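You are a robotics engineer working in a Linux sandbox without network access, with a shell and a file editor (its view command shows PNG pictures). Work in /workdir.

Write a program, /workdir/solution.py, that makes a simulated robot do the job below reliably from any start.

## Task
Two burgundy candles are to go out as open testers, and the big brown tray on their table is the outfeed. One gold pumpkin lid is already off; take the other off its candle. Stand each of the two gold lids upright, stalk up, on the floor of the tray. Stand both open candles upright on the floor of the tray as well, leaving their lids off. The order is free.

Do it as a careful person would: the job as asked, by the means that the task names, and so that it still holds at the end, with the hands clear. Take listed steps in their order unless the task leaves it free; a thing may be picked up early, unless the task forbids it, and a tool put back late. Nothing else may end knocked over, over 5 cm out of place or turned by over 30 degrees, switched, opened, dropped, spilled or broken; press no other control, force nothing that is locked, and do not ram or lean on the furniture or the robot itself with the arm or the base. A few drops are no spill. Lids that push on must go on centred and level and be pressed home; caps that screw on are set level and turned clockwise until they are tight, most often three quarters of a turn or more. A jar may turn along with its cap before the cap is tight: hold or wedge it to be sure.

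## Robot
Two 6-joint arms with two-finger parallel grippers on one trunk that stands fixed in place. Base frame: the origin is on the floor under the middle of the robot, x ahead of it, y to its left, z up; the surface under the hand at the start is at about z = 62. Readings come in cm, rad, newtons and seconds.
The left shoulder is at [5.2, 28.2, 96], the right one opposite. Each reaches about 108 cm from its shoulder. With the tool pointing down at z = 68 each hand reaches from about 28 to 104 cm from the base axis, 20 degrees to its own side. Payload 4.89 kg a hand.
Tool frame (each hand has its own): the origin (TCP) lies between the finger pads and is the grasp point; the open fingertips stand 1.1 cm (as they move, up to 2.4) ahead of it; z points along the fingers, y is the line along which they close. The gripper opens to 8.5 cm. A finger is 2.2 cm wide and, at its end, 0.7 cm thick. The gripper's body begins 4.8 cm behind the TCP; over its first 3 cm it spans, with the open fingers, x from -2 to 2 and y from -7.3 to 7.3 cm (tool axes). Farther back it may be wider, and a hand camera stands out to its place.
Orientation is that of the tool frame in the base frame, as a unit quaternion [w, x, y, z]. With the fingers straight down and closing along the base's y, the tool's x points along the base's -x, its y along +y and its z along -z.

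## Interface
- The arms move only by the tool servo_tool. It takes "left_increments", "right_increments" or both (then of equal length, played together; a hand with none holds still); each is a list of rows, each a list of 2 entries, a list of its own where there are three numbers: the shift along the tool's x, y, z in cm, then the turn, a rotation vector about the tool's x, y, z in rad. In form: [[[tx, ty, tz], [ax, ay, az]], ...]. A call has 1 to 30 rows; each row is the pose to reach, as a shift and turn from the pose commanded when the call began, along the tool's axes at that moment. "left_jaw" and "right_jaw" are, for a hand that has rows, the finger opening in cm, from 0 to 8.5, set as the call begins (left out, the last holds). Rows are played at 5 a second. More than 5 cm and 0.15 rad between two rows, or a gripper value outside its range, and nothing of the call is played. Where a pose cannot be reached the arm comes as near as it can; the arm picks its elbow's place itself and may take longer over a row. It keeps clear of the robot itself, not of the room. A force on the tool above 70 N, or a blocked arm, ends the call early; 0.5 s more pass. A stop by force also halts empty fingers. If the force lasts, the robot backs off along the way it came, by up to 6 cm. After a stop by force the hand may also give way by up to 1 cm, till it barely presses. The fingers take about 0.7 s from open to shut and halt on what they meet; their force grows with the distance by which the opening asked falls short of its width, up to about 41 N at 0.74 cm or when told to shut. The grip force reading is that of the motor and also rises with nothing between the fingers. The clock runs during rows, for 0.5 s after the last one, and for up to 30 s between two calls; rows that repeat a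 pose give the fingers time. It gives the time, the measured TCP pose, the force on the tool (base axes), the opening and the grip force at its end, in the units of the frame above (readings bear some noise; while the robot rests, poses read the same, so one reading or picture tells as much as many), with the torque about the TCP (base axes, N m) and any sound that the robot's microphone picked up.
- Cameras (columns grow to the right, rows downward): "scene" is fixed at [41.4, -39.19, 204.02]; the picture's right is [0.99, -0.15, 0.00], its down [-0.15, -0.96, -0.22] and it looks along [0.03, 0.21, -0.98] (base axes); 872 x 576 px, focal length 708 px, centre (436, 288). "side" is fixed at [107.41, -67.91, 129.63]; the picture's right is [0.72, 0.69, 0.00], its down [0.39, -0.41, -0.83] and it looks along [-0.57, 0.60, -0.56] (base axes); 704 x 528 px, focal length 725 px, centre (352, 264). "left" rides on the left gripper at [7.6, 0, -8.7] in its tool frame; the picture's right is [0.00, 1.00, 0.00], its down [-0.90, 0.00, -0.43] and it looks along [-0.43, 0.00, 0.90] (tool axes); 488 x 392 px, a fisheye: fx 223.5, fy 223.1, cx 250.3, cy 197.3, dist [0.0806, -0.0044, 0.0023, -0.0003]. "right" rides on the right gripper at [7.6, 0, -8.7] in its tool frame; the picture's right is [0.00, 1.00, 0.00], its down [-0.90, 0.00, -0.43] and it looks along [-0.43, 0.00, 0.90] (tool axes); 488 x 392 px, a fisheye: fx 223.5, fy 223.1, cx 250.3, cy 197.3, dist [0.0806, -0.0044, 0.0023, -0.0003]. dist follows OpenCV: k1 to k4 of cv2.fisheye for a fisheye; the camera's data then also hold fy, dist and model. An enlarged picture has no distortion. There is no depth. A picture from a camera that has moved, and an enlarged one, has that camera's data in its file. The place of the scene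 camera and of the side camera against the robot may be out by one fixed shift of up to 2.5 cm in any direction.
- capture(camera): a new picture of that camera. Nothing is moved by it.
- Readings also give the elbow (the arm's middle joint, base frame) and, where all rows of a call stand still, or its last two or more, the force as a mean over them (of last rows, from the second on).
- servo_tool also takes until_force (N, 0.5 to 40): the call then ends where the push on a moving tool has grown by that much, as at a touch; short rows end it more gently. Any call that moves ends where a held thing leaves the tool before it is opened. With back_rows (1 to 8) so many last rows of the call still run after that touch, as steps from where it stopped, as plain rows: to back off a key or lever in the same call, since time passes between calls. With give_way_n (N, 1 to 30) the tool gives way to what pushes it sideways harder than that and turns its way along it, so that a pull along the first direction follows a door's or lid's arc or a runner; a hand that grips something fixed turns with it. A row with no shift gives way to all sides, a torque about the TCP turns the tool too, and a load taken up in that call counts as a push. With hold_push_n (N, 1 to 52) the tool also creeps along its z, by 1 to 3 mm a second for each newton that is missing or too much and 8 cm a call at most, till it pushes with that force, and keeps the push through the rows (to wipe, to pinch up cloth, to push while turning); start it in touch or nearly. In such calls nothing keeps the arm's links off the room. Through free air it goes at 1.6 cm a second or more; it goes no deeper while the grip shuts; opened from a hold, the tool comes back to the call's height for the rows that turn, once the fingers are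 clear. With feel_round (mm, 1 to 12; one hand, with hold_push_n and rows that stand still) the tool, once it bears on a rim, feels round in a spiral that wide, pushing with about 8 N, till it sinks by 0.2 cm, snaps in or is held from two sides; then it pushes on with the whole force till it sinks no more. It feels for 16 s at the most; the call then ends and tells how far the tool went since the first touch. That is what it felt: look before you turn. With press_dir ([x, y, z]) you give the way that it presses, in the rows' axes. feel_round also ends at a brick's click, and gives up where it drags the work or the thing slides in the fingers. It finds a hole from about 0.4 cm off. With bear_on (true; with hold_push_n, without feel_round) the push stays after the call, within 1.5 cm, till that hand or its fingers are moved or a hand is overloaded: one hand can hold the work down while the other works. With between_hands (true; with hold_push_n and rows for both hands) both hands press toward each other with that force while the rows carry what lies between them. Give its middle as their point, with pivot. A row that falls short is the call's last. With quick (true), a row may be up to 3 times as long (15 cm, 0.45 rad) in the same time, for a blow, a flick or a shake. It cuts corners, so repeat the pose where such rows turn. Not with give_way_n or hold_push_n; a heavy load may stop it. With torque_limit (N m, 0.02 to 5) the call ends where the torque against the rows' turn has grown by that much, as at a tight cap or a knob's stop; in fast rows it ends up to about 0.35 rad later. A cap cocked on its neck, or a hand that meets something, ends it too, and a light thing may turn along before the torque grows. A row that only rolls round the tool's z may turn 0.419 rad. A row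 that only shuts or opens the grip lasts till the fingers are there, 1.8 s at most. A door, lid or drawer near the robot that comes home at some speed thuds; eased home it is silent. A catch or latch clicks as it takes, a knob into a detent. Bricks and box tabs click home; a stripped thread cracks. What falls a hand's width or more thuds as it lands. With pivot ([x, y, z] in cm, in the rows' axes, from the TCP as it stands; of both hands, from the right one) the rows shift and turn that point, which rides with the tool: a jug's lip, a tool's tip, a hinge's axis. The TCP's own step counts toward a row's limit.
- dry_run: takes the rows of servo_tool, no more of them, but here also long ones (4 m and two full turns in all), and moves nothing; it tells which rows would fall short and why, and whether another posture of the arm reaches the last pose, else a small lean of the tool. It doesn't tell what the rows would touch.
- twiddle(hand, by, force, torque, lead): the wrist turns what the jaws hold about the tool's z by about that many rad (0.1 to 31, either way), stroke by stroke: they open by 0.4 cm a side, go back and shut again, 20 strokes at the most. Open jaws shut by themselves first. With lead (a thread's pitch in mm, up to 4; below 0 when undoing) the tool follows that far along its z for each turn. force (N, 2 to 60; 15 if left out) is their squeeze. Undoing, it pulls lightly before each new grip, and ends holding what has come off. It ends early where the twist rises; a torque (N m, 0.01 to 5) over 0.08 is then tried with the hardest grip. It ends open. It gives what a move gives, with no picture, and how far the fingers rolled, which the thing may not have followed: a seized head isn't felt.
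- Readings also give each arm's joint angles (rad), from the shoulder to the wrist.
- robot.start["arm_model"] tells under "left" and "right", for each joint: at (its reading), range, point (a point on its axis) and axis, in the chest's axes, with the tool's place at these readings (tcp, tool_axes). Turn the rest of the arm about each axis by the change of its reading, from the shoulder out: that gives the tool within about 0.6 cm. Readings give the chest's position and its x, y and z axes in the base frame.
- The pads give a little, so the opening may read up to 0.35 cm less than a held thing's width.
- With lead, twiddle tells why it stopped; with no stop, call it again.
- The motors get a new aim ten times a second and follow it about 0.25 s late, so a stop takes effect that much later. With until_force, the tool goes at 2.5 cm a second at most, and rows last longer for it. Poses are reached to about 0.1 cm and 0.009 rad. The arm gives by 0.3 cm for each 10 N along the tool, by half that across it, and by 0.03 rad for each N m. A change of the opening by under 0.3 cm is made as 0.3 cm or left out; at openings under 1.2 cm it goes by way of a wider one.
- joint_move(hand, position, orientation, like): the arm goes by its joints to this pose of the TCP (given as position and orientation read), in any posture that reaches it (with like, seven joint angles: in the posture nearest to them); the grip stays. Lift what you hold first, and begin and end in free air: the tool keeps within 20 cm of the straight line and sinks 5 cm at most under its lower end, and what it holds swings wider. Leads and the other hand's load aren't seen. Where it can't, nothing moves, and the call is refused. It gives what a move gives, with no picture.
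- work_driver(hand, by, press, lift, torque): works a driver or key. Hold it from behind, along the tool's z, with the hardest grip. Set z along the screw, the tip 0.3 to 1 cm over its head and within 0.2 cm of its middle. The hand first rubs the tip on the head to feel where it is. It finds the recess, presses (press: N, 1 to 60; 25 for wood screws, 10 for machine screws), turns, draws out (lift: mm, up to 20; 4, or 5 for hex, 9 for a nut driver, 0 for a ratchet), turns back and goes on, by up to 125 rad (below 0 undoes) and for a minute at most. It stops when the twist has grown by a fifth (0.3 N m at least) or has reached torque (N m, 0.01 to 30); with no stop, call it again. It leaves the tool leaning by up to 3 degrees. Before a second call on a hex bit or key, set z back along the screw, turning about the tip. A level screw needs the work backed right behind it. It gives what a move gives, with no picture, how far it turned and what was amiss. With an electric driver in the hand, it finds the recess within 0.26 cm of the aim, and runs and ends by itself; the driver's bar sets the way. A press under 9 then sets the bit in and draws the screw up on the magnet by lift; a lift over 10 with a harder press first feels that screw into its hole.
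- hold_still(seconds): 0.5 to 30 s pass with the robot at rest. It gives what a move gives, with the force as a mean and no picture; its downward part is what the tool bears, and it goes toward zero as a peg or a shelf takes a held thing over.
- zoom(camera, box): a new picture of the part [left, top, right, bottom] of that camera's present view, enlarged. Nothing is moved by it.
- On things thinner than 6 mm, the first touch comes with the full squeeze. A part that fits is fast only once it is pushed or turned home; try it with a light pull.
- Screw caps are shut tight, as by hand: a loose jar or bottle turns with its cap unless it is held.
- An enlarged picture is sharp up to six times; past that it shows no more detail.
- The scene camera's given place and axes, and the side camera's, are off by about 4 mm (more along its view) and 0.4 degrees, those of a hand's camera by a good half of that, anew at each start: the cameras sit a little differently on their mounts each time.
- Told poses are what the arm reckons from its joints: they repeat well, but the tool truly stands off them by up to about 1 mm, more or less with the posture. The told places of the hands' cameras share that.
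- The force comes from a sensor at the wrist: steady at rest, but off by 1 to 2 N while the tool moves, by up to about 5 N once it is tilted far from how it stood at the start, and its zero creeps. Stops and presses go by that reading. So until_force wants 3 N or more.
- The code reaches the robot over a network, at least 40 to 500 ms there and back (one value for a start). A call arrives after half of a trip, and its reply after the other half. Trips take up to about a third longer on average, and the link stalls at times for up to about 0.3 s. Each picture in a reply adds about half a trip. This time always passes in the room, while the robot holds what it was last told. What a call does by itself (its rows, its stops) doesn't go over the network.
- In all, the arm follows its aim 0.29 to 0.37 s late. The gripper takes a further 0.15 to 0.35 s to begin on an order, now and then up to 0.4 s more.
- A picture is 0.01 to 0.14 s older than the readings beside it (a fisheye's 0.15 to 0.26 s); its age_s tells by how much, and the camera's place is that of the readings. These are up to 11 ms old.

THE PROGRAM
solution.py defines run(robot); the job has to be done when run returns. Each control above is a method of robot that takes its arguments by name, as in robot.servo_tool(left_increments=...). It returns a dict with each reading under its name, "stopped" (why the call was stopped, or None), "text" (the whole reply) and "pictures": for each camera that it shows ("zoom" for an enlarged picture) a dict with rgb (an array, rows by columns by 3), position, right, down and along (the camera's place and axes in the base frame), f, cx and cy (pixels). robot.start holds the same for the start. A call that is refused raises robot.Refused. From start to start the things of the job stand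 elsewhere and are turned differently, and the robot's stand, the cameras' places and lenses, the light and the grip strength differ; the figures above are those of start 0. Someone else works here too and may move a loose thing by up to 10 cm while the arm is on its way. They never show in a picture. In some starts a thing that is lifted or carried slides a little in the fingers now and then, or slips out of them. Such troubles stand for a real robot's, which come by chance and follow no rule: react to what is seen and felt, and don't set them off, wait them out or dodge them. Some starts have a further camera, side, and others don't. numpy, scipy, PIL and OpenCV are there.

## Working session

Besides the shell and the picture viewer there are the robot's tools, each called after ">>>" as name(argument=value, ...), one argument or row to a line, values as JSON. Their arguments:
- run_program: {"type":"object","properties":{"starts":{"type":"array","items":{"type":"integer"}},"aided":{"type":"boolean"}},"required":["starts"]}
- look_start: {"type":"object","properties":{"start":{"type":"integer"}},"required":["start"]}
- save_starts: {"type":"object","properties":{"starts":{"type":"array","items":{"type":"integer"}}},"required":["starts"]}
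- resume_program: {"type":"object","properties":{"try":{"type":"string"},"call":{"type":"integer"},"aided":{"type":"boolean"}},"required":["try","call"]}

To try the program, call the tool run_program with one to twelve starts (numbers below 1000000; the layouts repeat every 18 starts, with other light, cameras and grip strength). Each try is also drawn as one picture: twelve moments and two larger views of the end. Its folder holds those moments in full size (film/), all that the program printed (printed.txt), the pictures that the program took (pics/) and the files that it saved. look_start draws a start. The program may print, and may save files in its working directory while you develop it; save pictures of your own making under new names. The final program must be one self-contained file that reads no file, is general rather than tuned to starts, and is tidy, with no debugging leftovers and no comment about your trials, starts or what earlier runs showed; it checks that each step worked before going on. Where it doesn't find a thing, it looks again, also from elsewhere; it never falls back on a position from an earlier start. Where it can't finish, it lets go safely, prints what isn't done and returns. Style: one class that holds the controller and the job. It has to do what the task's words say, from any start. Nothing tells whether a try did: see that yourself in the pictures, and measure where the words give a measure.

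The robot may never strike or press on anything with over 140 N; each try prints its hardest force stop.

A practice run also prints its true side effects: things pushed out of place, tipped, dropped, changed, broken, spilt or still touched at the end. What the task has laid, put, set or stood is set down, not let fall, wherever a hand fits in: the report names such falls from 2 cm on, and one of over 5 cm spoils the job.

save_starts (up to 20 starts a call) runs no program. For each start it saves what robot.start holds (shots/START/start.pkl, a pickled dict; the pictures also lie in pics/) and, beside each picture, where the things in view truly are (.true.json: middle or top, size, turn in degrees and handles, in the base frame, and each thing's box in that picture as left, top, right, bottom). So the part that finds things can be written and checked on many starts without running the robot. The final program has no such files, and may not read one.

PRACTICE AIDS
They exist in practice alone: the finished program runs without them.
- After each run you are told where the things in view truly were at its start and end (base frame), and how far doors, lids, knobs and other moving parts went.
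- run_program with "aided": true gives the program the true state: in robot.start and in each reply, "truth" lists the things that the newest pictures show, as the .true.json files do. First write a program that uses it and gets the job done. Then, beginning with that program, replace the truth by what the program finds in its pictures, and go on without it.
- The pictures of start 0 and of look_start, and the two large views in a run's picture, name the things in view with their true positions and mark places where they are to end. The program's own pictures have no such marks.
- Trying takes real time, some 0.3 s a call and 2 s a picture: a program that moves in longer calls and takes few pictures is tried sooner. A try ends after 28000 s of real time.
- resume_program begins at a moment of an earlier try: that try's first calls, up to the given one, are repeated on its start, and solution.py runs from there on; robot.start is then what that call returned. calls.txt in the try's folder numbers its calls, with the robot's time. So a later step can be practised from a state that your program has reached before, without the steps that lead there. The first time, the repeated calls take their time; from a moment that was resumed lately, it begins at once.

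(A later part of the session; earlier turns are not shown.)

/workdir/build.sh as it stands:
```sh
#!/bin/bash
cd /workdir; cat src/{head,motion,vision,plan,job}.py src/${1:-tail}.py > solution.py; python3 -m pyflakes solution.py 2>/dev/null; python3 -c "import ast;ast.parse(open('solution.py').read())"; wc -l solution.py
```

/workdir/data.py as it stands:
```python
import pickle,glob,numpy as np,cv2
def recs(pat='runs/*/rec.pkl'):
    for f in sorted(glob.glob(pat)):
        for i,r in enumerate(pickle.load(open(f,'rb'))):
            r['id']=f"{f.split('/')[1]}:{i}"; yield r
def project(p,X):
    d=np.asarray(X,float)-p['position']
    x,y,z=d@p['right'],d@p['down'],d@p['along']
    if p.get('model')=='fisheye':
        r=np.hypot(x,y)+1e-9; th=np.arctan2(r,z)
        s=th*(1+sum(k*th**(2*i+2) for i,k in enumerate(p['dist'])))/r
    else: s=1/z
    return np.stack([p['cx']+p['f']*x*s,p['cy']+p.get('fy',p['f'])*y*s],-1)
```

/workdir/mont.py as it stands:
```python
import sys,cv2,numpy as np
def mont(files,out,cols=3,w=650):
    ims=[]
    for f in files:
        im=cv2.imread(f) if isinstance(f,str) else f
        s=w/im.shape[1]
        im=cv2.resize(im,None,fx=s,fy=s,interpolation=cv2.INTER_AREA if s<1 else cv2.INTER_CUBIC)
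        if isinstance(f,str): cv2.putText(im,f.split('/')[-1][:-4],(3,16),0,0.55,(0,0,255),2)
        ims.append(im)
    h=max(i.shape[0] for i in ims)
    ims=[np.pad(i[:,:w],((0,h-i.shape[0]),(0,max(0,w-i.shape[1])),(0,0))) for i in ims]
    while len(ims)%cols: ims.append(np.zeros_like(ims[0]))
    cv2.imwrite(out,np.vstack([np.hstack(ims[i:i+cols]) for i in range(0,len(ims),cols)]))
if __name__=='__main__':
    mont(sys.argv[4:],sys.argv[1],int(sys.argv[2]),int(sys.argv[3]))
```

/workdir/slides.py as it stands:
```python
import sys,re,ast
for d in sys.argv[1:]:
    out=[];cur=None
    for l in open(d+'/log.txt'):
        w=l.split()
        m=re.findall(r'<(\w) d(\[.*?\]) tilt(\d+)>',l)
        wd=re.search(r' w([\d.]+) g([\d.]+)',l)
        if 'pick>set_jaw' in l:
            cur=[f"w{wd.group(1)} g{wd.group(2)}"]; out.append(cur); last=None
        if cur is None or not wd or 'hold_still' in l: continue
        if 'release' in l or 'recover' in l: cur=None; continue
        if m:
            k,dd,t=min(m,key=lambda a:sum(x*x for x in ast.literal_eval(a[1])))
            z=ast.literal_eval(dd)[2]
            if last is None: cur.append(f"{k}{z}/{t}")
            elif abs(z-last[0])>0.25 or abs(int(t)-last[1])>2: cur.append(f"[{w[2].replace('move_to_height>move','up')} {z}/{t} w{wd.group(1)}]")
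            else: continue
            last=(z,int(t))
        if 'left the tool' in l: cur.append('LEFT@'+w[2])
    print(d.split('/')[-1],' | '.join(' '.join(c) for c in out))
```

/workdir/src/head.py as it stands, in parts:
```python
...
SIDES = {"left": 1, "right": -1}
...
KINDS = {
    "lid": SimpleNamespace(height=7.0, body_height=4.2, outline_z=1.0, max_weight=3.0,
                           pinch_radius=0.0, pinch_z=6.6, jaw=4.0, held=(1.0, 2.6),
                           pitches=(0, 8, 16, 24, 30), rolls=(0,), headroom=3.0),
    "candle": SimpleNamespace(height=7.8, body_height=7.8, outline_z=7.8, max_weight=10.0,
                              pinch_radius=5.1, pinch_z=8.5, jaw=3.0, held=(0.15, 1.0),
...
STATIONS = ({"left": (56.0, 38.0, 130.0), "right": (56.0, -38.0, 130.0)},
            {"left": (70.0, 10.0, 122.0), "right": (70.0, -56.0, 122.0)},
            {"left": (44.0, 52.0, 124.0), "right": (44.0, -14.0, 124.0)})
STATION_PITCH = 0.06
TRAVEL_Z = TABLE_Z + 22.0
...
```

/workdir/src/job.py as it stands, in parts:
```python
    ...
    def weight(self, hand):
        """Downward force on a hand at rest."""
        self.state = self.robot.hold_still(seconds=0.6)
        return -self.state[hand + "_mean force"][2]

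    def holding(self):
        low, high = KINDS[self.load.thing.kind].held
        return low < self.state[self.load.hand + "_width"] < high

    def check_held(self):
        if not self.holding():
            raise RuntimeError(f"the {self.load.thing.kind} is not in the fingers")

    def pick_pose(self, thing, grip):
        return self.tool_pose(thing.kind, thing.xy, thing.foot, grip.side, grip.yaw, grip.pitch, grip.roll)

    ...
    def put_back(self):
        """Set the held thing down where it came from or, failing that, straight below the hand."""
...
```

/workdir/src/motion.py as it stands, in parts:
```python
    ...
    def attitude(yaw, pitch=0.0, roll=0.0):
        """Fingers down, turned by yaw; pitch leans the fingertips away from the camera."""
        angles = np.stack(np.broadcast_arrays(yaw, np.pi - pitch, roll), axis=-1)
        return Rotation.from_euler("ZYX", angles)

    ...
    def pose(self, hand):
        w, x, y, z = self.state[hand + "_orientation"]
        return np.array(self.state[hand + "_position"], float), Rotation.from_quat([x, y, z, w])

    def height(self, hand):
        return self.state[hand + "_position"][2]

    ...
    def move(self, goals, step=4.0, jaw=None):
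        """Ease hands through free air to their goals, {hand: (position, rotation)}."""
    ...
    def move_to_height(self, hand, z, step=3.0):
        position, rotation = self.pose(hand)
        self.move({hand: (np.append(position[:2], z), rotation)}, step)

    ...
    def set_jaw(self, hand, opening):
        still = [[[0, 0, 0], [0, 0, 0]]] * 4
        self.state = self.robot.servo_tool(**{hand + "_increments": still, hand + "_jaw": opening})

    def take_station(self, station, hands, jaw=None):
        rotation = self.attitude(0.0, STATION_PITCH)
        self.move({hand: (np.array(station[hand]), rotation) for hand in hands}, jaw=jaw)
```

>>> run_program(
  starts=[2,5,13,14,15,16,17],
  aided=true,
)

```text
start 2: the program ran to its end; ended at 213 s after 99 calls; force stops 0; side effects: none; picture: runs/007_start2/film.png
truly, at the start (base frame, cm): gold pumpkin lid middle [55.0, 21.0, 65.5], turned 180.0 degrees; upper left wreath tray top [44.4, -37.6, 62.4], turned 173.0 degrees; burgundy candle middle [91.8, 13.7, 65.9], turned 85.0 degrees; gold pumpkin lid middle [91.8, 13.7, 73.4], turned 85.0 degrees; burgundy candle middle [56.8, -4.7, 65.9], turned 65.0 degrees; kraft wreath tray middle [44.3, -37.6, 67.2], turned 173.0 degrees
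truly, at the end (base frame, cm): gold pumpkin lid middle [52.8, -31.2, 65.9], turned 180.0 degrees; upper left wreath tray top [44.4, -37.6, 62.4], turned 173.0 degrees; burgundy candle middle [35.1, -45.2, 66.3], turned 42.0 degrees; gold pumpkin lid middle [37.0, -29.2, 65.9], turned 55.0 degrees; burgundy candle middle [51.6, -47.0, 66.3], turned 72.0 degrees
Done: both lids and both open candles stand in the tray.

start 5: the program ran to its end; ended at 207 s after 100 calls; force stops 0; side effects: none; picture: runs/007_start5/film.png
truly, at the start (base frame, cm): gold pumpkin lid middle [50.0, 39.8, 65.5], turned -180.0 degrees; upper left wreath tray top [52.4, -20.0, 62.4], turned 43.0 degrees; burgundy candle middle [74.9, 43.5, 65.9], turned 175.0 degrees; gold pumpkin lid middle [74.9, 43.5, 73.4], turned 175.0 degrees; burgundy candle middle [31.7, 26.5, 65.9], turned 144.0 degrees; kraft wreath tray middle [52.5, -19.9, 67.2], turned 44.0 degrees
truly, at the end (base frame, cm): gold pumpkin lid middle [63.5, -19.9, 65.9], turned -180.0 degrees; upper left wreath tray top [52.4, -20.0, 62.4], turned 43.0 degrees; burgundy candle middle [41.5, -19.3, 66.3], turned 170.0 degrees; gold pumpkin lid middle [52.7, -8.4, 65.9], turned 175.0 degrees; burgundy candle middle [52.4, -30.9, 66.3], turned 144.0 degrees
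Done: both lids and both open candles stand in the tray.

start 13: the program ran to its end; ended at 194 s after 98 calls; force stops 0; side effects: none; picture: runs/007_start13/film.png
truly, at the start (base frame, cm): gold pumpkin lid middle [55.0, 15.5, 65.5], turned 180.0 degrees; upper left wreath tray top [69.1, -42.5, 62.4], turned 179.0 degrees; burgundy candle middle [74.2, 6.5, 65.9], turned -61.0 degrees; gold pumpkin lid middle [74.2, 6.5, 73.4], turned -61.0 degrees; burgundy candle middle [45.8, -14.2, 65.9], turned -156.0 degrees; kraft wreath tray middle [69.0, -42.5, 67.2], turned 180.0 degrees
truly, at the end (base frame, cm): gold pumpkin lid middle [76.7, -34.8, 65.9], turned -180.0 degrees; upper left wreath tray top [69.1, -42.5, 62.4], turned 179.0 degrees; burgundy candle middle [77.6, -50.6, 66.3], turned -72.0 degrees; gold pumpkin lid middle [60.9, -34.8, 65.9], turned -61.0 degrees; burgundy candle middle [61.6, -50.8, 66.3], turned -147.0 degrees
Done: both lids and both open candles stand in the tray.

start 14: the program ran to its end; ended at 253 s after 139 calls; force stops 0; side effects: gilt candle/cap was dropped, not set down; gilt candle/cap was dropped, not set down; gold pumpkin lid was let fall 11 cm into its place; gold pumpkin lid was let fall 14 cm into its place; picture: runs/007_start14/film.png
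truly, at the start (base frame, cm): gold pumpkin lid middle [60.0, 21.1, 65.5], turned 180.0 degrees; upper left wreath tray top [78.1, -35.2, 62.4], turned 153.0 degrees; burgundy candle middle [85.3, 3.3, 65.9], turned -11.0 degrees; gold pumpkin lid middle [85.3, 3.3, 73.4], turned -11.0 degrees; burgundy candle middle [41.4, 5.1, 65.9], turned 62.0 degrees; kraft wreath tray middle [78.0, -35.1, 67.2], turned 154.0 degrees
truly, at the end (base frame, cm): gold pumpkin lid middle [81.0, -46.7, 65.9], turned -180.0 degrees; upper left wreath tray top [78.0, -35.3, 62.4], turned 153.0 degrees; burgundy candle middle [73.8, -25.2, 66.3], turned 20.0 degrees; gold pumpkin lid middle [82.4, -11.4, 64.6], turned -18.0 degrees; burgundy candle middle [67.0, -39.5, 66.3], turned 66.0 degrees
Setback: a move was stopped (stopped in row 8 (right hand): the held thing left the tool; the commanded pose is now the measured one).
Setback: the lid is not in the fingers.
Not done: 1 of the two lids could not be stood in the tray.

start 15: the program ran to its end; ended at 303 s after 147 calls; force stops 0; side effects: none; picture: runs/007_start15/film.png
truly, at the start (base frame, cm): gold pumpkin lid middle [55.0, 40.1, 65.5], turned 180.0 degrees; upper left wreath tray top [68.3, -42.1, 62.4], turned -86.0 degrees; burgundy candle middle [70.5, 40.7, 65.9], turned 178.0 degrees; gold pumpkin lid middle [70.5, 40.7, 73.4], turned 178.0 degrees; burgundy candle middle [37.6, 14.5, 65.9], turned 24.0 degrees
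truly, at the end (base frame, cm): gold pumpkin lid middle [74.9, -33.7, 65.9], turned 111.0 degrees; upper left wreath tray top [68.3, -42.1, 62.4], turned -86.0 degrees; burgundy candle middle [60.5, -50.8, 66.3], turned -180.0 degrees; gold pumpkin lid middle [59.1, -35.0, 65.9], turned 128.0 degrees; burgundy candle middle [76.9, -49.6, 66.3], turned 30.0 degrees
Setback: a move was stopped (stopped in row 6 (right hand): the held thing left the tool; the commanded pose is now the measured one).
Done: both lids and both open candles stand in the tray.

start 16: the program ran to its end; ended at 192 s after 101 calls; force stops 0; side effects: none; picture: runs/007_start16/film.png
truly, at the start (base frame, cm): gold pumpkin lid middle [43.9, 35.0, 65.5], turned 180.0 degrees; upper left wreath tray top [69.0, -26.6, 62.4], turned 154.0 degrees; burgundy candle middle [67.5, 22.8, 65.9], turned -138.0 degrees; gold pumpkin lid middle [67.5, 22.8, 73.4], turned -138.0 degrees; burgundy candle middle [35.9, 19.1, 65.9], turned 39.0 degrees; kraft wreath tray middle [68.9, -26.5, 67.2], turned 155.0 degrees
truly, at the end (base frame, cm): gold pumpkin lid middle [57.7, -30.2, 65.9], turned 180.0 degrees; upper left wreath tray top [69.0, -26.6, 62.4], turned 154.0 degrees; burgundy candle middle [79.1, -23.0, 66.3], turned 167.0 degrees; gold pumpkin lid middle [64.9, -15.7, 65.9], turned -138.0 degrees; burgundy candle middle [72.0, -36.9, 66.3], turned 36.0 degrees
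Done: both lids and both open candles stand in the tray.

start 17: the program ran to its end; ended at 251 s after 119 calls; force stops 0; side effects: none; picture: runs/007_start17/film.png
truly, at the start (base frame, cm): gold pumpkin lid middle [60.0, 36.8, 65.5], turned 180.0 degrees; upper left wreath tray top [79.3, -37.1, 62.4], turned -109.0 degrees; burgundy candle middle [94.7, 23.3, 65.9], turned -169.0 degrees; gold pumpkin lid middle [94.7, 23.3, 73.4], turned -169.0 degrees; burgundy candle middle [52.6, 0.4, 65.9], turned 146.0 degrees; kraft wreath tray middle [79.3, -37.2, 67.2], turned -109.0 degrees
truly, at the end (base frame, cm): gold pumpkin lid middle [88.9, -32.4, 65.9], turned 130.0 degrees; upper left wreath tray top [79.3, -37.1, 62.4], turned -109.0 degrees; burgundy candle middle [84.7, -47.2, 66.3], turned 144.0 degrees; gold pumpkin lid middle [74.0, -26.8, 65.9], turned 131.0 degrees; burgundy candle middle [68.8, -42.3, 66.3], turned 144.0 degrees
Done: both lids and both open candles stand in the tray.
```

```bash
cd /workdir && cut -c1-260 runs/007_start14/log.txt | grep -v "capture" | sed -n 1,75p
```

```text
1 servo_tool survey>take_station>move t=4.0 l[56.01, 37.97, 130.01] F[0.8, 0.2, -0.1] w8.53 g0.0 r[56.05, -38.01, 130.02] F[0.7, -0.1, 0.0] w8.53 g0.0
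# fit_tray [77.4, -35.9, 1.11] fit 0.68
# fit_tray [77.5, -36.0, 1.11] fit 0.68
4 servo_tool survey>take_station>move t=5.7 l[56.04, 37.96, 130.01] F[0.0, -0.6, -0.5] w8.53 g0.1 r[55.96, -37.99, 130.02] F[0.6, 0.0, -0.2] w8.53 g0.1
# survey tray [77.5, -36.0, 1.11] lid[59.5, 20.5]@62.0 lid[84.5, 2.5]@69.8 candle[41.0, 4.5]@62.0 candle[84.5, 2.5]@62.0 spots 92
# next_transfer lid[84.5, 2.5] right side1 yaw0 pitch0 roll0 -> [73.9, -25.3] yaw0 q(1, 1) cost2
5 servo_tool take_station>move t=7.2 l[55.93, 37.98, 130.0] F[0.3, -0.2, -1.0] w8.53 g0.0
6 servo_tool approach>move t=13.1 r[84.53, 2.45, 83.92] F[0.0, -0.5, -0.2] w4.0 g0.0 <g d[0.8, 0.8, -10.5] tilt0>
# locate lid@69.8 [85.2, 3.2] fit 0.67
8 servo_tool approach>move t=14.6 r[85.17, 3.19, 80.91] F[0.1, 0.0, 0.8] w4.0 g0.2 <g d[0.1, 0.1, -7.5] tilt0>
# locate lid@69.8 [85.3, 3.2] fit 0.68
10 servo_tool pick>move t=16.1 r[85.35, 3.22, 80.89] F[0.2, -0.4, 0.3] w4.0 g0.1 <g d[-0.0, 0.1, -7.5] tilt0>
11 hold_still pick>weight t=17.2
12 servo_tool pick>feel_down t=20.4 r[85.34, 3.18, 76.38] F[0.0, 0.1, 0.8] w4.0 g0.1 <b d[-0.0, 0.1, -10.5] tilt0> <g d[-0.0, 0.1, -3.0] tilt0>
13 servo_tool pick>set_jaw t=22.5 r[85.34, 3.21, 76.4] F[0.01, 1.15, 0.62] w1.59 g24.7 <b d[-0.0, -0.0, -10.5] tilt0> <g d[-0.0, -0.0, -3.0] tilt0>
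14 servo_tool pick>move_to_height>move t=24.1 r[85.32, 3.15, 77.56] F[0.1, -0.1, -0.5] w1.59 g25.2 <b d[-0.0, 0.1, -11.7] tilt0> <g d[-0.0, -0.0, -3.1] tilt0> HEARD pop
15 hold_still pick>weight t=25.2 r[85.33, 3.15, 77.58] F[0.0, -0.06, -0.64] w1.59 g24.6 <b d[-0.0, 0.1, -11.7] tilt0> <g d[-0.0, -0.0, -3.0] tilt0>
16 servo_tool carry>move_to_height>move t=26.5 r[85.28, 3.23, 82.13] F[0.2, -0.2, -0.5] w1.59 g24.8 <g d[-0.1, -0.0, -3.0] tilt0>
17 servo_tool carry>move t=28.7 r[79.49, -11.12, 82.17] F[-0.1, 0.5, 0.3] w0.0 g19.2 STOP stopped in row 8 (right hand): the held thing left the tool; the commanded pose is now the
18 servo_tool clear_hands>set_jaw t=30.6 r[79.5, -11.13, 82.18] F[0.24, 0.6, 0.19] w2.0 g0.1
19 servo_tool clear_hands>move_to_height>move t=31.9 r[79.49, -11.12, 84.02] F[0.4, 0.2, -0.5] w2.0 g0.1
20 servo_tool clear_hands>take_station>move t=37.1 r[55.96, -38.11, 129.84] F[0.5, 0.0, -0.4] w2.0 g0.1
21 servo_tool clear_hands>take_station>move t=38.4 l[56.05, 38.05, 129.99] F[0.1, -0.4, -0.1] w8.53 g0.0
22 servo_tool survey>take_station>move t=40.4 l[55.94, 37.95, 130.03] F[0.4, -0.4, 0.2] w8.53 g0.0 r[55.96, -37.99, 130.04] F[0.4, -0.5, 0.1] w8.47 g0.2
# fit_tray [77.52, -36.17, 1.11] fit 0.63
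# fit_tray [77.5, -36.0, 1.11] fit 0.64
25 servo_tool survey>take_station>move t=44.2 l[70.08, 10.07, 121.89] F[0.0, -0.1, -0.2] w8.53 g0.1 r[69.94, -56.03, 121.93] F[-0.2, 0.7, -0.1] w8.47 g0.1
# fit_tray [77.52, -35.97, 1.11] fit 0.70
# fit_tray [77.6, -36.0, 1.11] fit 0.69
# fit_tray [77.5, -35.9, 1.11] fit 0.69
# fit_tray [77.6, -36.0, 1.11] fit 0.69
28 servo_tool survey>take_station>move t=49.6 l[43.83, 51.94, 123.87] F[0.1, 0.4, -0.1] w8.53 g0.2 r[43.92, -14.09, 124.14] F[1.2, -0.1, 0.2] w8.47 g0.0
# fit_tray [77.52, -35.97, 1.11] fit 0.64
# fit_tray [77.5, -36.0, 1.11] fit 0.64
# fit_tray [77.5, -35.9, 1.11] fit 0.64
# fit_tray [77.4, -36.0, 1.11] fit 0.64
# fit_tray [77.4, -36.0, 1.11] fit 0.64
# fit_tray [77.55, -36.01, 1.11] fit 0.64
31 servo_tool survey>take_station>move t=54.1 l[56.11, 38.06, 130.01] F[0.4, 0.2, -0.4] w8.53 g0.1 r[56.02, -37.93, 130.0] F[-0.1, 0.5, 0.2] w8.47 g0.1
# survey tray [77.5, -36.0, 1.11] lid[59.5, 20.5]@62.0 candle[41.0, 4.5]@62.0 candle[84.0, 2.5]@62.0 spots 98
# next_transfer lid[59.5, 20.5] right side1 yaw0 pitch0 roll0 -> [81.1, -46.7] yaw0 q(-1, -1) cost0
32 servo_tool take_station>move t=55.5 l[55.98, 38.03, 130.0] F[0.3, -0.4, -0.1] w8.53 g0.1
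33 servo_tool approach>move t=61.9 r[59.2, 20.5, 83.9] F[0.4, 0.0, 0.6] w4.03 g0.1
# locate lid@62.0 [59.8, 21.0] fit 0.57
# locate lid@69.8 [57.7, 22.6] fit 0.18
35 servo_tool approach>move t=63.8 r[59.74, 21.02, 73.16] F[0.4, 0.1, 0.3] w4.03 g0.1 <g d[0.3, 0.1, -7.7] tilt0>
# locate lid@62.0 [60.0, 21.0] fit 0.61
# locate lid@69.8 [57.2, 23.4] fit 0.13
37 servo_tool pick>move t=65.3 r[60.02, 20.99, 73.17] F[-0.2, 0.1, 0.3] w4.03 g0.1 <g d[-0.0, 0.1, -7.7] tilt0>
38 hold_still pick>weight t=66.4
39 servo_tool pick>feel_down t=69.6 r[60.0, 21.0, 68.57] F[0.0, -0.2, 0.8] w4.03 g0.0 <g d[0.0, 0.1, -3.1] tilt0>
40 servo_tool pick>set_jaw t=71.7 r[60.0, 21.0, 68.57] F[0.13, -0.2, 0.68] w1.59 g25.5 <g d[0.0, 0.0, -3.1] tilt0>
41 servo_tool pick>move_to_height>move t=73.2 r[59.99, 20.96, 69.79] F[0.3, 0.2, -0.3] w1.59 g24.5 <g d[0.0, 0.0, -3.1] tilt0>
42 hold_still pick>weight t=74.4 r[59.98, 20.95, 69.78] F[0.17, 0.14, -0.54] w1.59 g24.2 <g d[0.0, 0.1, -3.1] tilt0>
43 servo_tool carry>move_to_height>move t=76.5 r[60.0, 21.02, 82.08] F[0.1, -0.4, -1.0] w1.59 g24.8 <g d[0.0, -0.0, -3.5] tilt0>
44 servo_tool carry>move t=83.2 r[80.95, -46.51, 81.99] F[-0.1, 0.2, -0.2] w0.99 g24.5 <g d[0.0, -0.1, -5.0] tilt0>
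45 servo_tool carry>move t=84.2 r[81.07, -46.73, 82.21] F[0.0, 0.6, -0.6] w0.99 g24.6 <g d[0.0, -0.1, -5.0] tilt0>
46 servo_tool clear_hands>set_jaw t=86.3 r[81.06, -46.74, 82.22] F[0.1, 0.85, -0.19] w2.99 g0.0 HEARD thud
47 servo_tool clear_hands>move_to_height>move t=87.6 r[81.07, -46.75, 84.0] F[0.5, -0.4, -0.3] w2.99 g0.0
48 servo_tool clear_hands>take_station>move t=92.4 r[56.2, -37.83, 130.02] F[0.8, 0.3, -0.4] w2.99 g0.1
49 servo_tool clear_hands>take_station>move t=93.7 l[56.03, 38.0, 130.01] F[-0.6, -0.2, 0.9] w8.53 g0.0
50 servo_tool survey>take_station>move t=95.7 l[56.03, 38.0, 130.01] F[-0.4, -0.3, 0.2] w8.53 g0.1 r[55.97, -37.93, 130.03] F[0.7, 0.8, -0.5] w8.53 g0.0
# fit_tray [77.5, -36.1, 1.11] fit 0.64
# fit_tray [77.4, -36.0, 1.11] fit 0.64
53 servo_tool survey>take_station>move t=99.5 l[69.97, 9.9, 122.08] F[0.1, 0.2, 0.0] w8.53 g0.1 r[70.04, -56.0, 121.98] F[0.1, 0.4, 0.4] w8.53 g0.1
# fit_tray [77.5, -35.9, 1.11] fit 0.71
# fit_tray [77.4, -36.0, 1.11] fit 0.70
# fit_tray [77.5, -35.9, 1.11] fit 0.71
# fit_tray [77.4, -36.0, 1.11] fit 0.70
56 servo_tool survey>take_station>move t=105.0 l[44.13, 52.17, 123.94] F[0.5, -0.4, 0.0] w8.53 g0.0 r[43.81, -14.12, 123.93] F[1.0, -0.5, 0.3] w8.53 g0.1
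# fit_tray [77.5, -35.9, 1.11] fit 0.65
# fit_tray [77.4, -36.0, 1.11] fit 0.64
# fit_tray [77.5, -35.9, 1.11] fit 0.65
# fit_tray [77.4, -36.0, 1.11] fit 0.64
# fit_tray [77.43, -36.03, 1.11] fit 0.64
```

View /workdir/runs/007_start14/film.png

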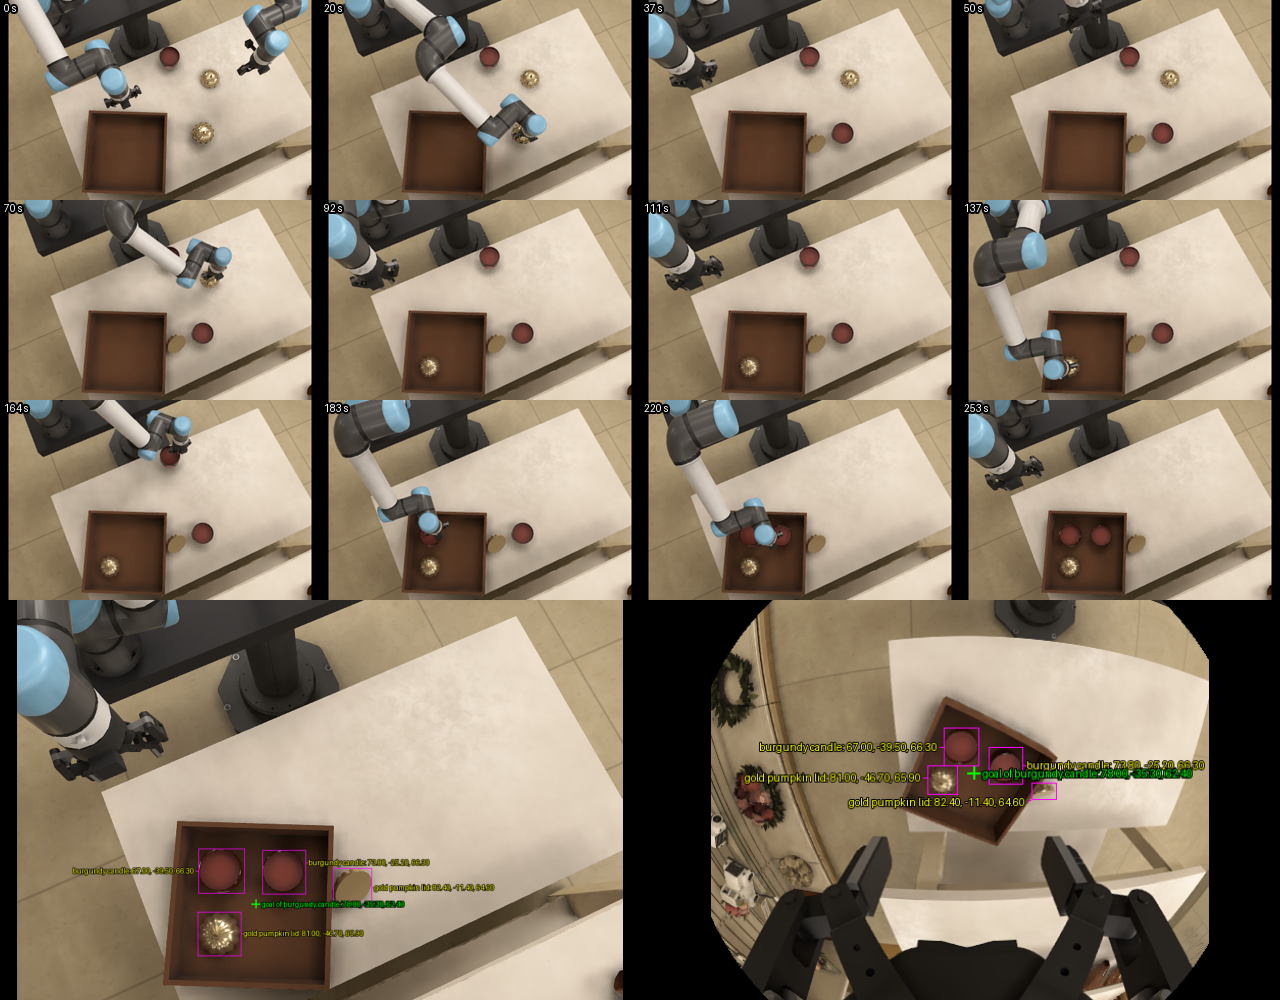

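```bash
cd /workdir && python3 slides.py runs/007_* ; grep -B6 -A3 "left the tool" runs/007_start15/log.txt | cut -c1-250; grep -B4 -A1 "left the tool" runs/00[56]*/log.txt | cut -c1-250; sed -n 17,19p runs/007_start14/calls.txt | cut -c1-600
```

```text
007_start13 w1.61 g31.0 g-3.0/0 | w1.61 g30.9 g-3.1/0 | w0.4 g28.5 b-4.5/2 | w0.29 g26.7 b-4.4/1
007_start14 w1.59 g24.7 g-3.0/0 LEFT@carry>move [approach>move -7.7/0 w4.03] [pick>feel_down -3.1/0 w4.03] | w1.59 g25.5 g-3.1/0 [carry>up -3.5/0 w1.59] [carry>move -5.0/0 w0.99] [approach>move -7.5/0 w4.03] [pick>feel_down -3.1/0 w4.03] | w1.59 g24.6 g-3.1/0 | w0.55 g24.1 b-4.4/1 | w0.64 g25.0 b-4.5/1
007_start15 w1.58 g29.8 g-3.1/1 [carry>move -5.2/1 w1.01] | w1.58 g29.6 g-3.3/0 LEFT@carry>move_to_height>move [approach>move -7.8/0 w4.0] [pick>feel_down -3.3/0 w4.0] | w1.66 g29.9 g-3.2/1 | w0.58 g29.0 b-4.5/1 | w0.29 g26.5 b-4.5/1 | w0.29 g25.6 b-4.6/1
007_start16 w1.59 g41.3 g-3.0/1 | w1.59 g42.1 g-3.0/0 | w0.28 g37.7 b-4.5/1 [carry>move -5.2/1 w0.32] | w0.28 g38.0 b-4.6/1 [carry>up -5.1/1 w0.28] [carry>move -6.2/9 w0.36] [set_down>feel_down -6.0/5 w0.36] [set_down>feel_down -5.6/1 w0.32]
007_start17 w1.59 g21.9 g-3.2/0 | w1.59 g21.2 g-3.4/0 | w0.33 g17.6 b-4.6/1 | w0.55 g21.6 b-4.5/1 | w0.3 g17.8 b-4.5/1
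007_start2 w1.64 g23.0 g-3.1/0 | w1.6 g22.2 g-3.1/0 | w0.27 g18.6 b-4.6/1 | w0.53 g21.5 b-4.6/1
007_start5 w1.59 g29.1 g-3.0/1 | w1.59 g28.8 g-3.1/0 | w0.3 g24.3 b-4.5/1 | w0.3 g24.2 b-4.6/0
34 servo_tool pick>move t=68.6 r[55.17, 40.02, 73.35] F[-0.4, -0.3, -0.2] w4.0 g0.0 <g d[-0.2, 0.1, -7.8] tilt0>
35 hold_still pick>weight t=69.8
36 servo_tool pick>feel_down t=73.0 r[55.18, 40.02, 68.85] F[-0.4, -0.2, 0.7] w4.0 g0.1 <g d[-0.2, 0.1, -3.3] tilt0>
37 servo_tool pick>set_jaw t=75.0 r[55.17, 40.01, 68.84] F[-0.39, -0.02, 0.39] w1.58 g29.6 <g d[-0.1, -0.0, -3.3] tilt0>
38 servo_tool pick>move_to_height>move t=76.5 r[55.17, 39.98, 69.98] F[0.2, -0.1, -0.8] w1.58 g29.3 <g d[-0.1, -0.1, -3.4] tilt0>
39 hold_still pick>weight t=77.8 r[55.17, 39.99, 69.97] F[0.34, 0.03, -0.83] w1.58 g29.8 <g d[-0.1, -0.1, -3.4] tilt0>
40 servo_tool carry>move_to_height>move t=79.5 r[55.14, 40.0, 80.44] F[0.2, -1.2, -0.7] w0.0 g23.8 STOP stopped in row 6 (right hand): the held thing left the tool; the commanded pose is now the
41 servo_tool clear_hands>set_jaw t=81.4 r[55.16, 40.01, 80.4] F[-0.13, -0.71, -0.9] w2.02 g0.1
42 servo_tool clear_hands>move_to_height>move t=82.8 r[55.11, 39.94, 84.09] F[-0.2, -0.1, 0.0] w2.02 g0.0
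43 servo_tool clear_hands>take_station>move t=89.5 r[55.98, -34.99, 128.16] F[0.1, -0.4, 0.0] w2.02 g0.2
runs/005_start11/log.txt-12 servo_tool pick>set_jaw t=22.7 r[94.77, -8.48, 76.74] F[-0.67, 1.3, 1.04] w1.59 g30.9 <b d[0.3, 0.1, -10.8] tilt0> <g d[0.3, -0.0, -3.3] tilt0>
runs/005_start11/log.txt-13 servo_tool pick>move_to_height>move t=24.2 r[94.78, -8.5, 77.88] F[0.1, 0.2, -0.3] w1.59 g31.2 <b d[0.3, 0.1, -12.0] tilt0> <g d[0.3, 0.0, -3.4] tilt0> HEARD pop
runs/005_start11/log.txt-14 hold_still pick>weight t=25.4 r[94.77, -8.49, 77.87] F[-0.1, 0.23, -0.41] w1.59 g31.3 <b d[0.3, 0.1, -12.0] tilt0> <g d[0.3, -0.0, -3.4] tilt0>
runs/005_start11/log.txt-15 servo_tool carry>move_to_height>move t=26.7 r[94.74, -8.48, 82.21] F[-0.6, 0.7, 0.0] w1.43 g2.0 <g d[0.4, 0.2, -8.6] tilt2>
runs/005_start11/log.txt:16 servo_tool carry>move t=27.3 r[94.75, -8.62, 82.21] F[0.2, 0.4, 0.5] w0.0 g25.2 <g d[0.3, 0.1, -8.7] tilt0> STOP stopped in row 1 (right hand): the held thing left the tool; the commanded pose is now the
runs/005_start11/log.txt-17 servo_tool recover>set_jaw t=29.5 r[94.75, -8.62, 82.21] F[0.23, 0.57, 0.63] w3.48 g0.1 <g d[0.3, 0.1, -8.7] tilt0>
--
runs/006_start7/log.txt-12 servo_tool pick>set_jaw t=22.9 l[95.54, 22.2, 76.59] F[0.21, -0.98, 0.51] w1.61 g32.2 <b d[0.2, 0.0, -10.7] tilt0> <g d[0.2, 0.0, -3.2] tilt0>
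runs/006_start7/log.txt-13 servo_tool pick>move_to_height>move t=24.6 l[95.51, 22.21, 77.71] F[0.0, -0.9, -1.1] w1.61 g31.5 <b d[0.2, -0.0, -11.8] tilt0> <g d[0.2, -0.0, -3.2] tilt0> HEARD pop
runs/006_start7/log.txt-14 hold_still pick>weight t=25.8 l[95.51, 22.21, 77.7] F[-0.11, -0.62, -0.95] w1.61 g31.9 <b d[0.2, -0.0, -11.8] tilt0> <g d[0.2, -0.0, -3.2] tilt0>
runs/006_start7/log.txt-15 servo_tool carry>move_to_height>move t=27.2 l[95.52, 22.21, 82.21] F[-0.6, -0.5, -0.2] w1.61 g0.0 <g d[0.2, -0.0, -4.3] tilt1>
runs/006_start7/log.txt:16 servo_tool carry>move t=27.8 l[95.51, 22.18, 82.23] F[-0.9, -0.6, -0.1] w0.0 g23.0 <g d[0.2, 0.0, -8.7] tilt0> STOP stopped in row 1 (left hand): the held thing left the tool; the commanded pose is now the 
runs/006_start7/log.txt-17 servo_tool recover>set_jaw t=29.9 l[95.52, 22.21, 82.23] F[-0.86, -0.6, 0.21] w3.48 g0.1 <g d[0.2, -0.0, -8.7] tilt0>
17 28.7 s servo_tool
18 30.6 s servo_tool
19 31.9 s servo_tool
```

```bash
cd /workdir && python3 - <<'EOF'
import pickle,cv2,numpy as np
from data import project
from mont import mont
R=pickle.load(open('runs/007_start14/rec.pkl','rb'))
ims=[]
for r in R:
    if r['tag']=='survey' and 20<r['n']<32:
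        t=[t for t in r['truth'] if 'lid' in t['name'] and t['tilt']>10]
        print(r['n'],r['cam'],t)
        if t:
            u,v=project(r['pic'],t[0]['centre']).astype(int)
            im=np.pad(r['pic']['rgb'][...,::-1],((50,50),(50,50),(0,0)))[v:v+100,u:u+100]
            ims.append(cv2.resize(im,None,fx=3,fy=3,interpolation=cv2.INTER_CUBIC))
mont(ims,'my/a.png',6,300)
EOF
ls runs/007_start14/film; cat runs/007_start14/printed.txt
```

```text
23 left [{'name': 'gold pumpkin lid', 'centre': [82.4, -11.4, 64.6], 'size': [10.2, 10.2, 7.0], 'yaw': -18.0, 'tilt': 130, 'foot_top_z': [57.3, 72.0]}]
24 right [{'name': 'gold pumpkin lid', 'centre': [82.4, -11.4, 64.6], 'size': [10.2, 10.2, 7.0], 'yaw': -18.0, 'tilt': 130, 'foot_top_z': [57.3, 72.0]}]
26 left [{'name': 'gold pumpkin lid', 'centre': [82.4, -11.4, 64.6], 'size': [10.2, 10.2, 7.0], 'yaw': -18.0, 'tilt': 130, 'foot_top_z': [57.3, 72.0]}]
27 right [{'name': 'gold pumpkin lid', 'centre': [82.4, -11.4, 64.6], 'size': [10.2, 10.2, 7.0], 'yaw': -18.0, 'tilt': 130, 'foot_top_z': [57.3, 72.0]}]
29 left [{'name': 'gold pumpkin lid', 'centre': [82.4, -11.4, 64.6], 'size': [10.2, 10.2, 7.0], 'yaw': -18.0, 'tilt': 130, 'foot_top_z': [57.3, 72.0]}]
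30 right [{'name': 'gold pumpkin lid', 'centre': [82.4, -11.4, 64.6], 'size': [10.2, 10.2, 7.0], 'yaw': -18.0, 'tilt': 130, 'foot_top_z': [57.3, 72.0]}]
00_0s.png
01_20s.png
02_37s.png
03_50s.png
04_70s.png
05_92s.png
06_111s.png
07_137s.png
08_164s.png
09_183s.png
10_220s.png
11_253s.png
Setback: a move was stopped (stopped in row 8 (right hand): the held thing left the tool; the commanded pose is now the measured one).
Setback: the lid is not in the fingers.
Not done: 1 of the two lids could not be stood in the tray.
```

View /workdir/my/a.png

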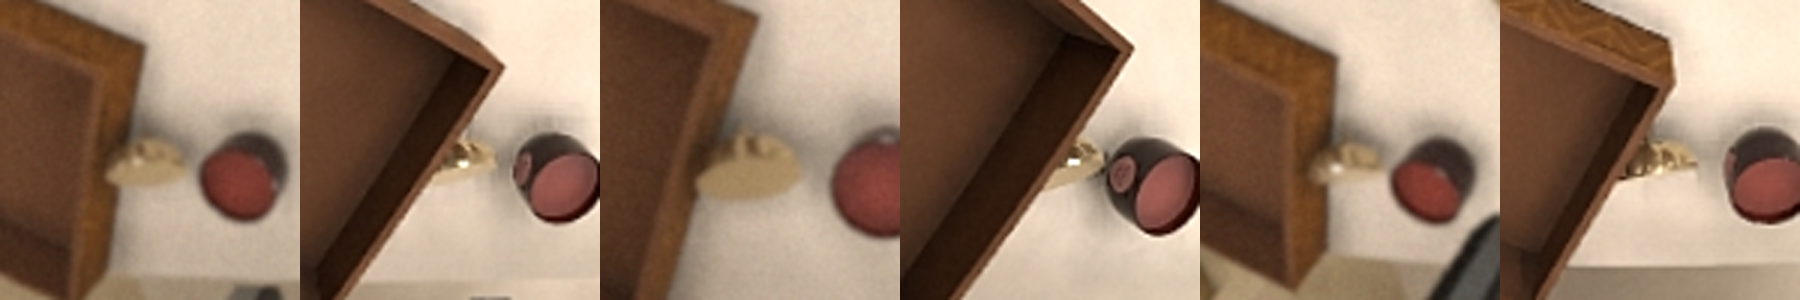

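```bash
cd /workdir && cat > ed.py <<'EOF'
def sub(f, a, b):
    f='/workdir/src/'+f+'.py'
    s=open(f).read(); assert s.count(a)==1,(f,a,s.count(a)); open(f,'w').write(s.replace(a,b))
EOF
python3 - <<'EOF'
from ed import sub
sub('job','''        low, high = KINDS[self.load.thing.kind].held
        return low < self.state[self.load.hand + "_width"] < high
''','''        return self.load is not None and self.state[self.load.hand + "_width"] > EMPTY_WIDTH
''')
sub('job','''        origin = SimpleNamespace(grip=grip, xy=thing.xy, foot=thing.foot, yaw=grip.yaw)
        self.load = SimpleNamespace(hand=hand, thing=thing, empty=empty, origin=origin)
        self.set_jaw(hand, 0.0)
        self.check_held()
        self.move_to_height(hand, self.height(hand) + 1.2, step=0.5)
        if self.weight(hand) - empty > KINDS[thing.kind].max_weight:
''','''        self.set_jaw(hand, 0.0)
        if not spec.held[0] < self.state[hand + "_width"] < spec.held[1]:
            self.set_jaw(hand, max(spec.jaw, self.state[hand + "_width"] + 0.5))
            raise RuntimeError(f"the fingers did not close on the {thing.kind} as they should")
        origin = SimpleNamespace(grip=grip, xy=thing.xy, foot=thing.foot, yaw=grip.yaw)
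        self.load = SimpleNamespace(hand=hand, thing=thing, empty=empty, origin=origin)
        self.move_to_height(hand, self.height(hand) + 1.2, step=0.5)
        if self.weight(hand) - empty > spec.max_weight:
''')
sub('job','''        hand = grip.hand
        position, rotation = self.pick_pose(thing, grip)
''','''        hand, spec = grip.hand, KINDS[thing.kind]
        position, rotation = self.pick_pose(thing, grip)
''')
sub('job','''if not touched or self.height(hand) > position[2] + 2.2:''','''if not touched or self.height(hand) > position[2] + 3.0:''')
sub('job','''            if self.load and self.holding():
                position''','''            if self.holding():
                position''')
sub('job','''        if self.load and self.holding():
            self.put_back()
        if self.load:
            self.set_jaw(self.load.hand, min(self.state[self.load.hand + "_width"] + 2.0, 8.5))
            self.load = None
        for hand in sorted(SIDES, key=self.height):
            self.move_to_height(hand, max(self.height(hand), TRAVEL_Z))
            if self.tries:
                self.take_station(STATIONS[0], [hand])
''','''        if self.holding():
            self.put_back()
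        self.load = None
        for hand in SIDES:
            if self.height(hand) < TRAVEL_Z - 0.5:
                self.move_to_height(hand, TRAVEL_Z)
''')
sub('job','self.take_station(station, SIDES, jaw=8.5)','self.take_station(station, SIDES)')
sub('motion','''    def take_station(self, station, hands, jaw=None):
        rotation = self.attitude(0.0, STATION_PITCH)
        self.move({hand: (np.array(station[hand]), rotation) for hand in hands}, jaw=jaw)
''','''    def take_station(self, station, hands):
        """Bring empty hands to their places of a station, with the fingers out of the view."""
        goals = {hand: (np.array(station[hand]), self.attitude(0.0, STATION_PITCH)) for hand in hands
                 if np.linalg.norm(self.pose(hand)[0] - station[hand]) > 1.0}
        if goals:
            self.move(goals, jaw=FULL_JAW)
''')
sub('head','''TIP_AHEAD = 2.35
''','''FULL_JAW = 8.5
EMPTY_WIDTH = 0.12
TIP_AHEAD = 2.35
''')
sub('head','rolls=(0,), headroom=3.0','rolls=(0,), headroom=4.0')
sub('head','held=(1.0, 2.6)','held=(1.2, 2.6)')
EOF
./build.sh devtail; grep -h " w0.0[0-9]* " runs/00[567]*/log.txt | grep -o " w0.0[0-9]* " | sort | uniq -c
```

```text
783 solution.py
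      4  w0.0 
```

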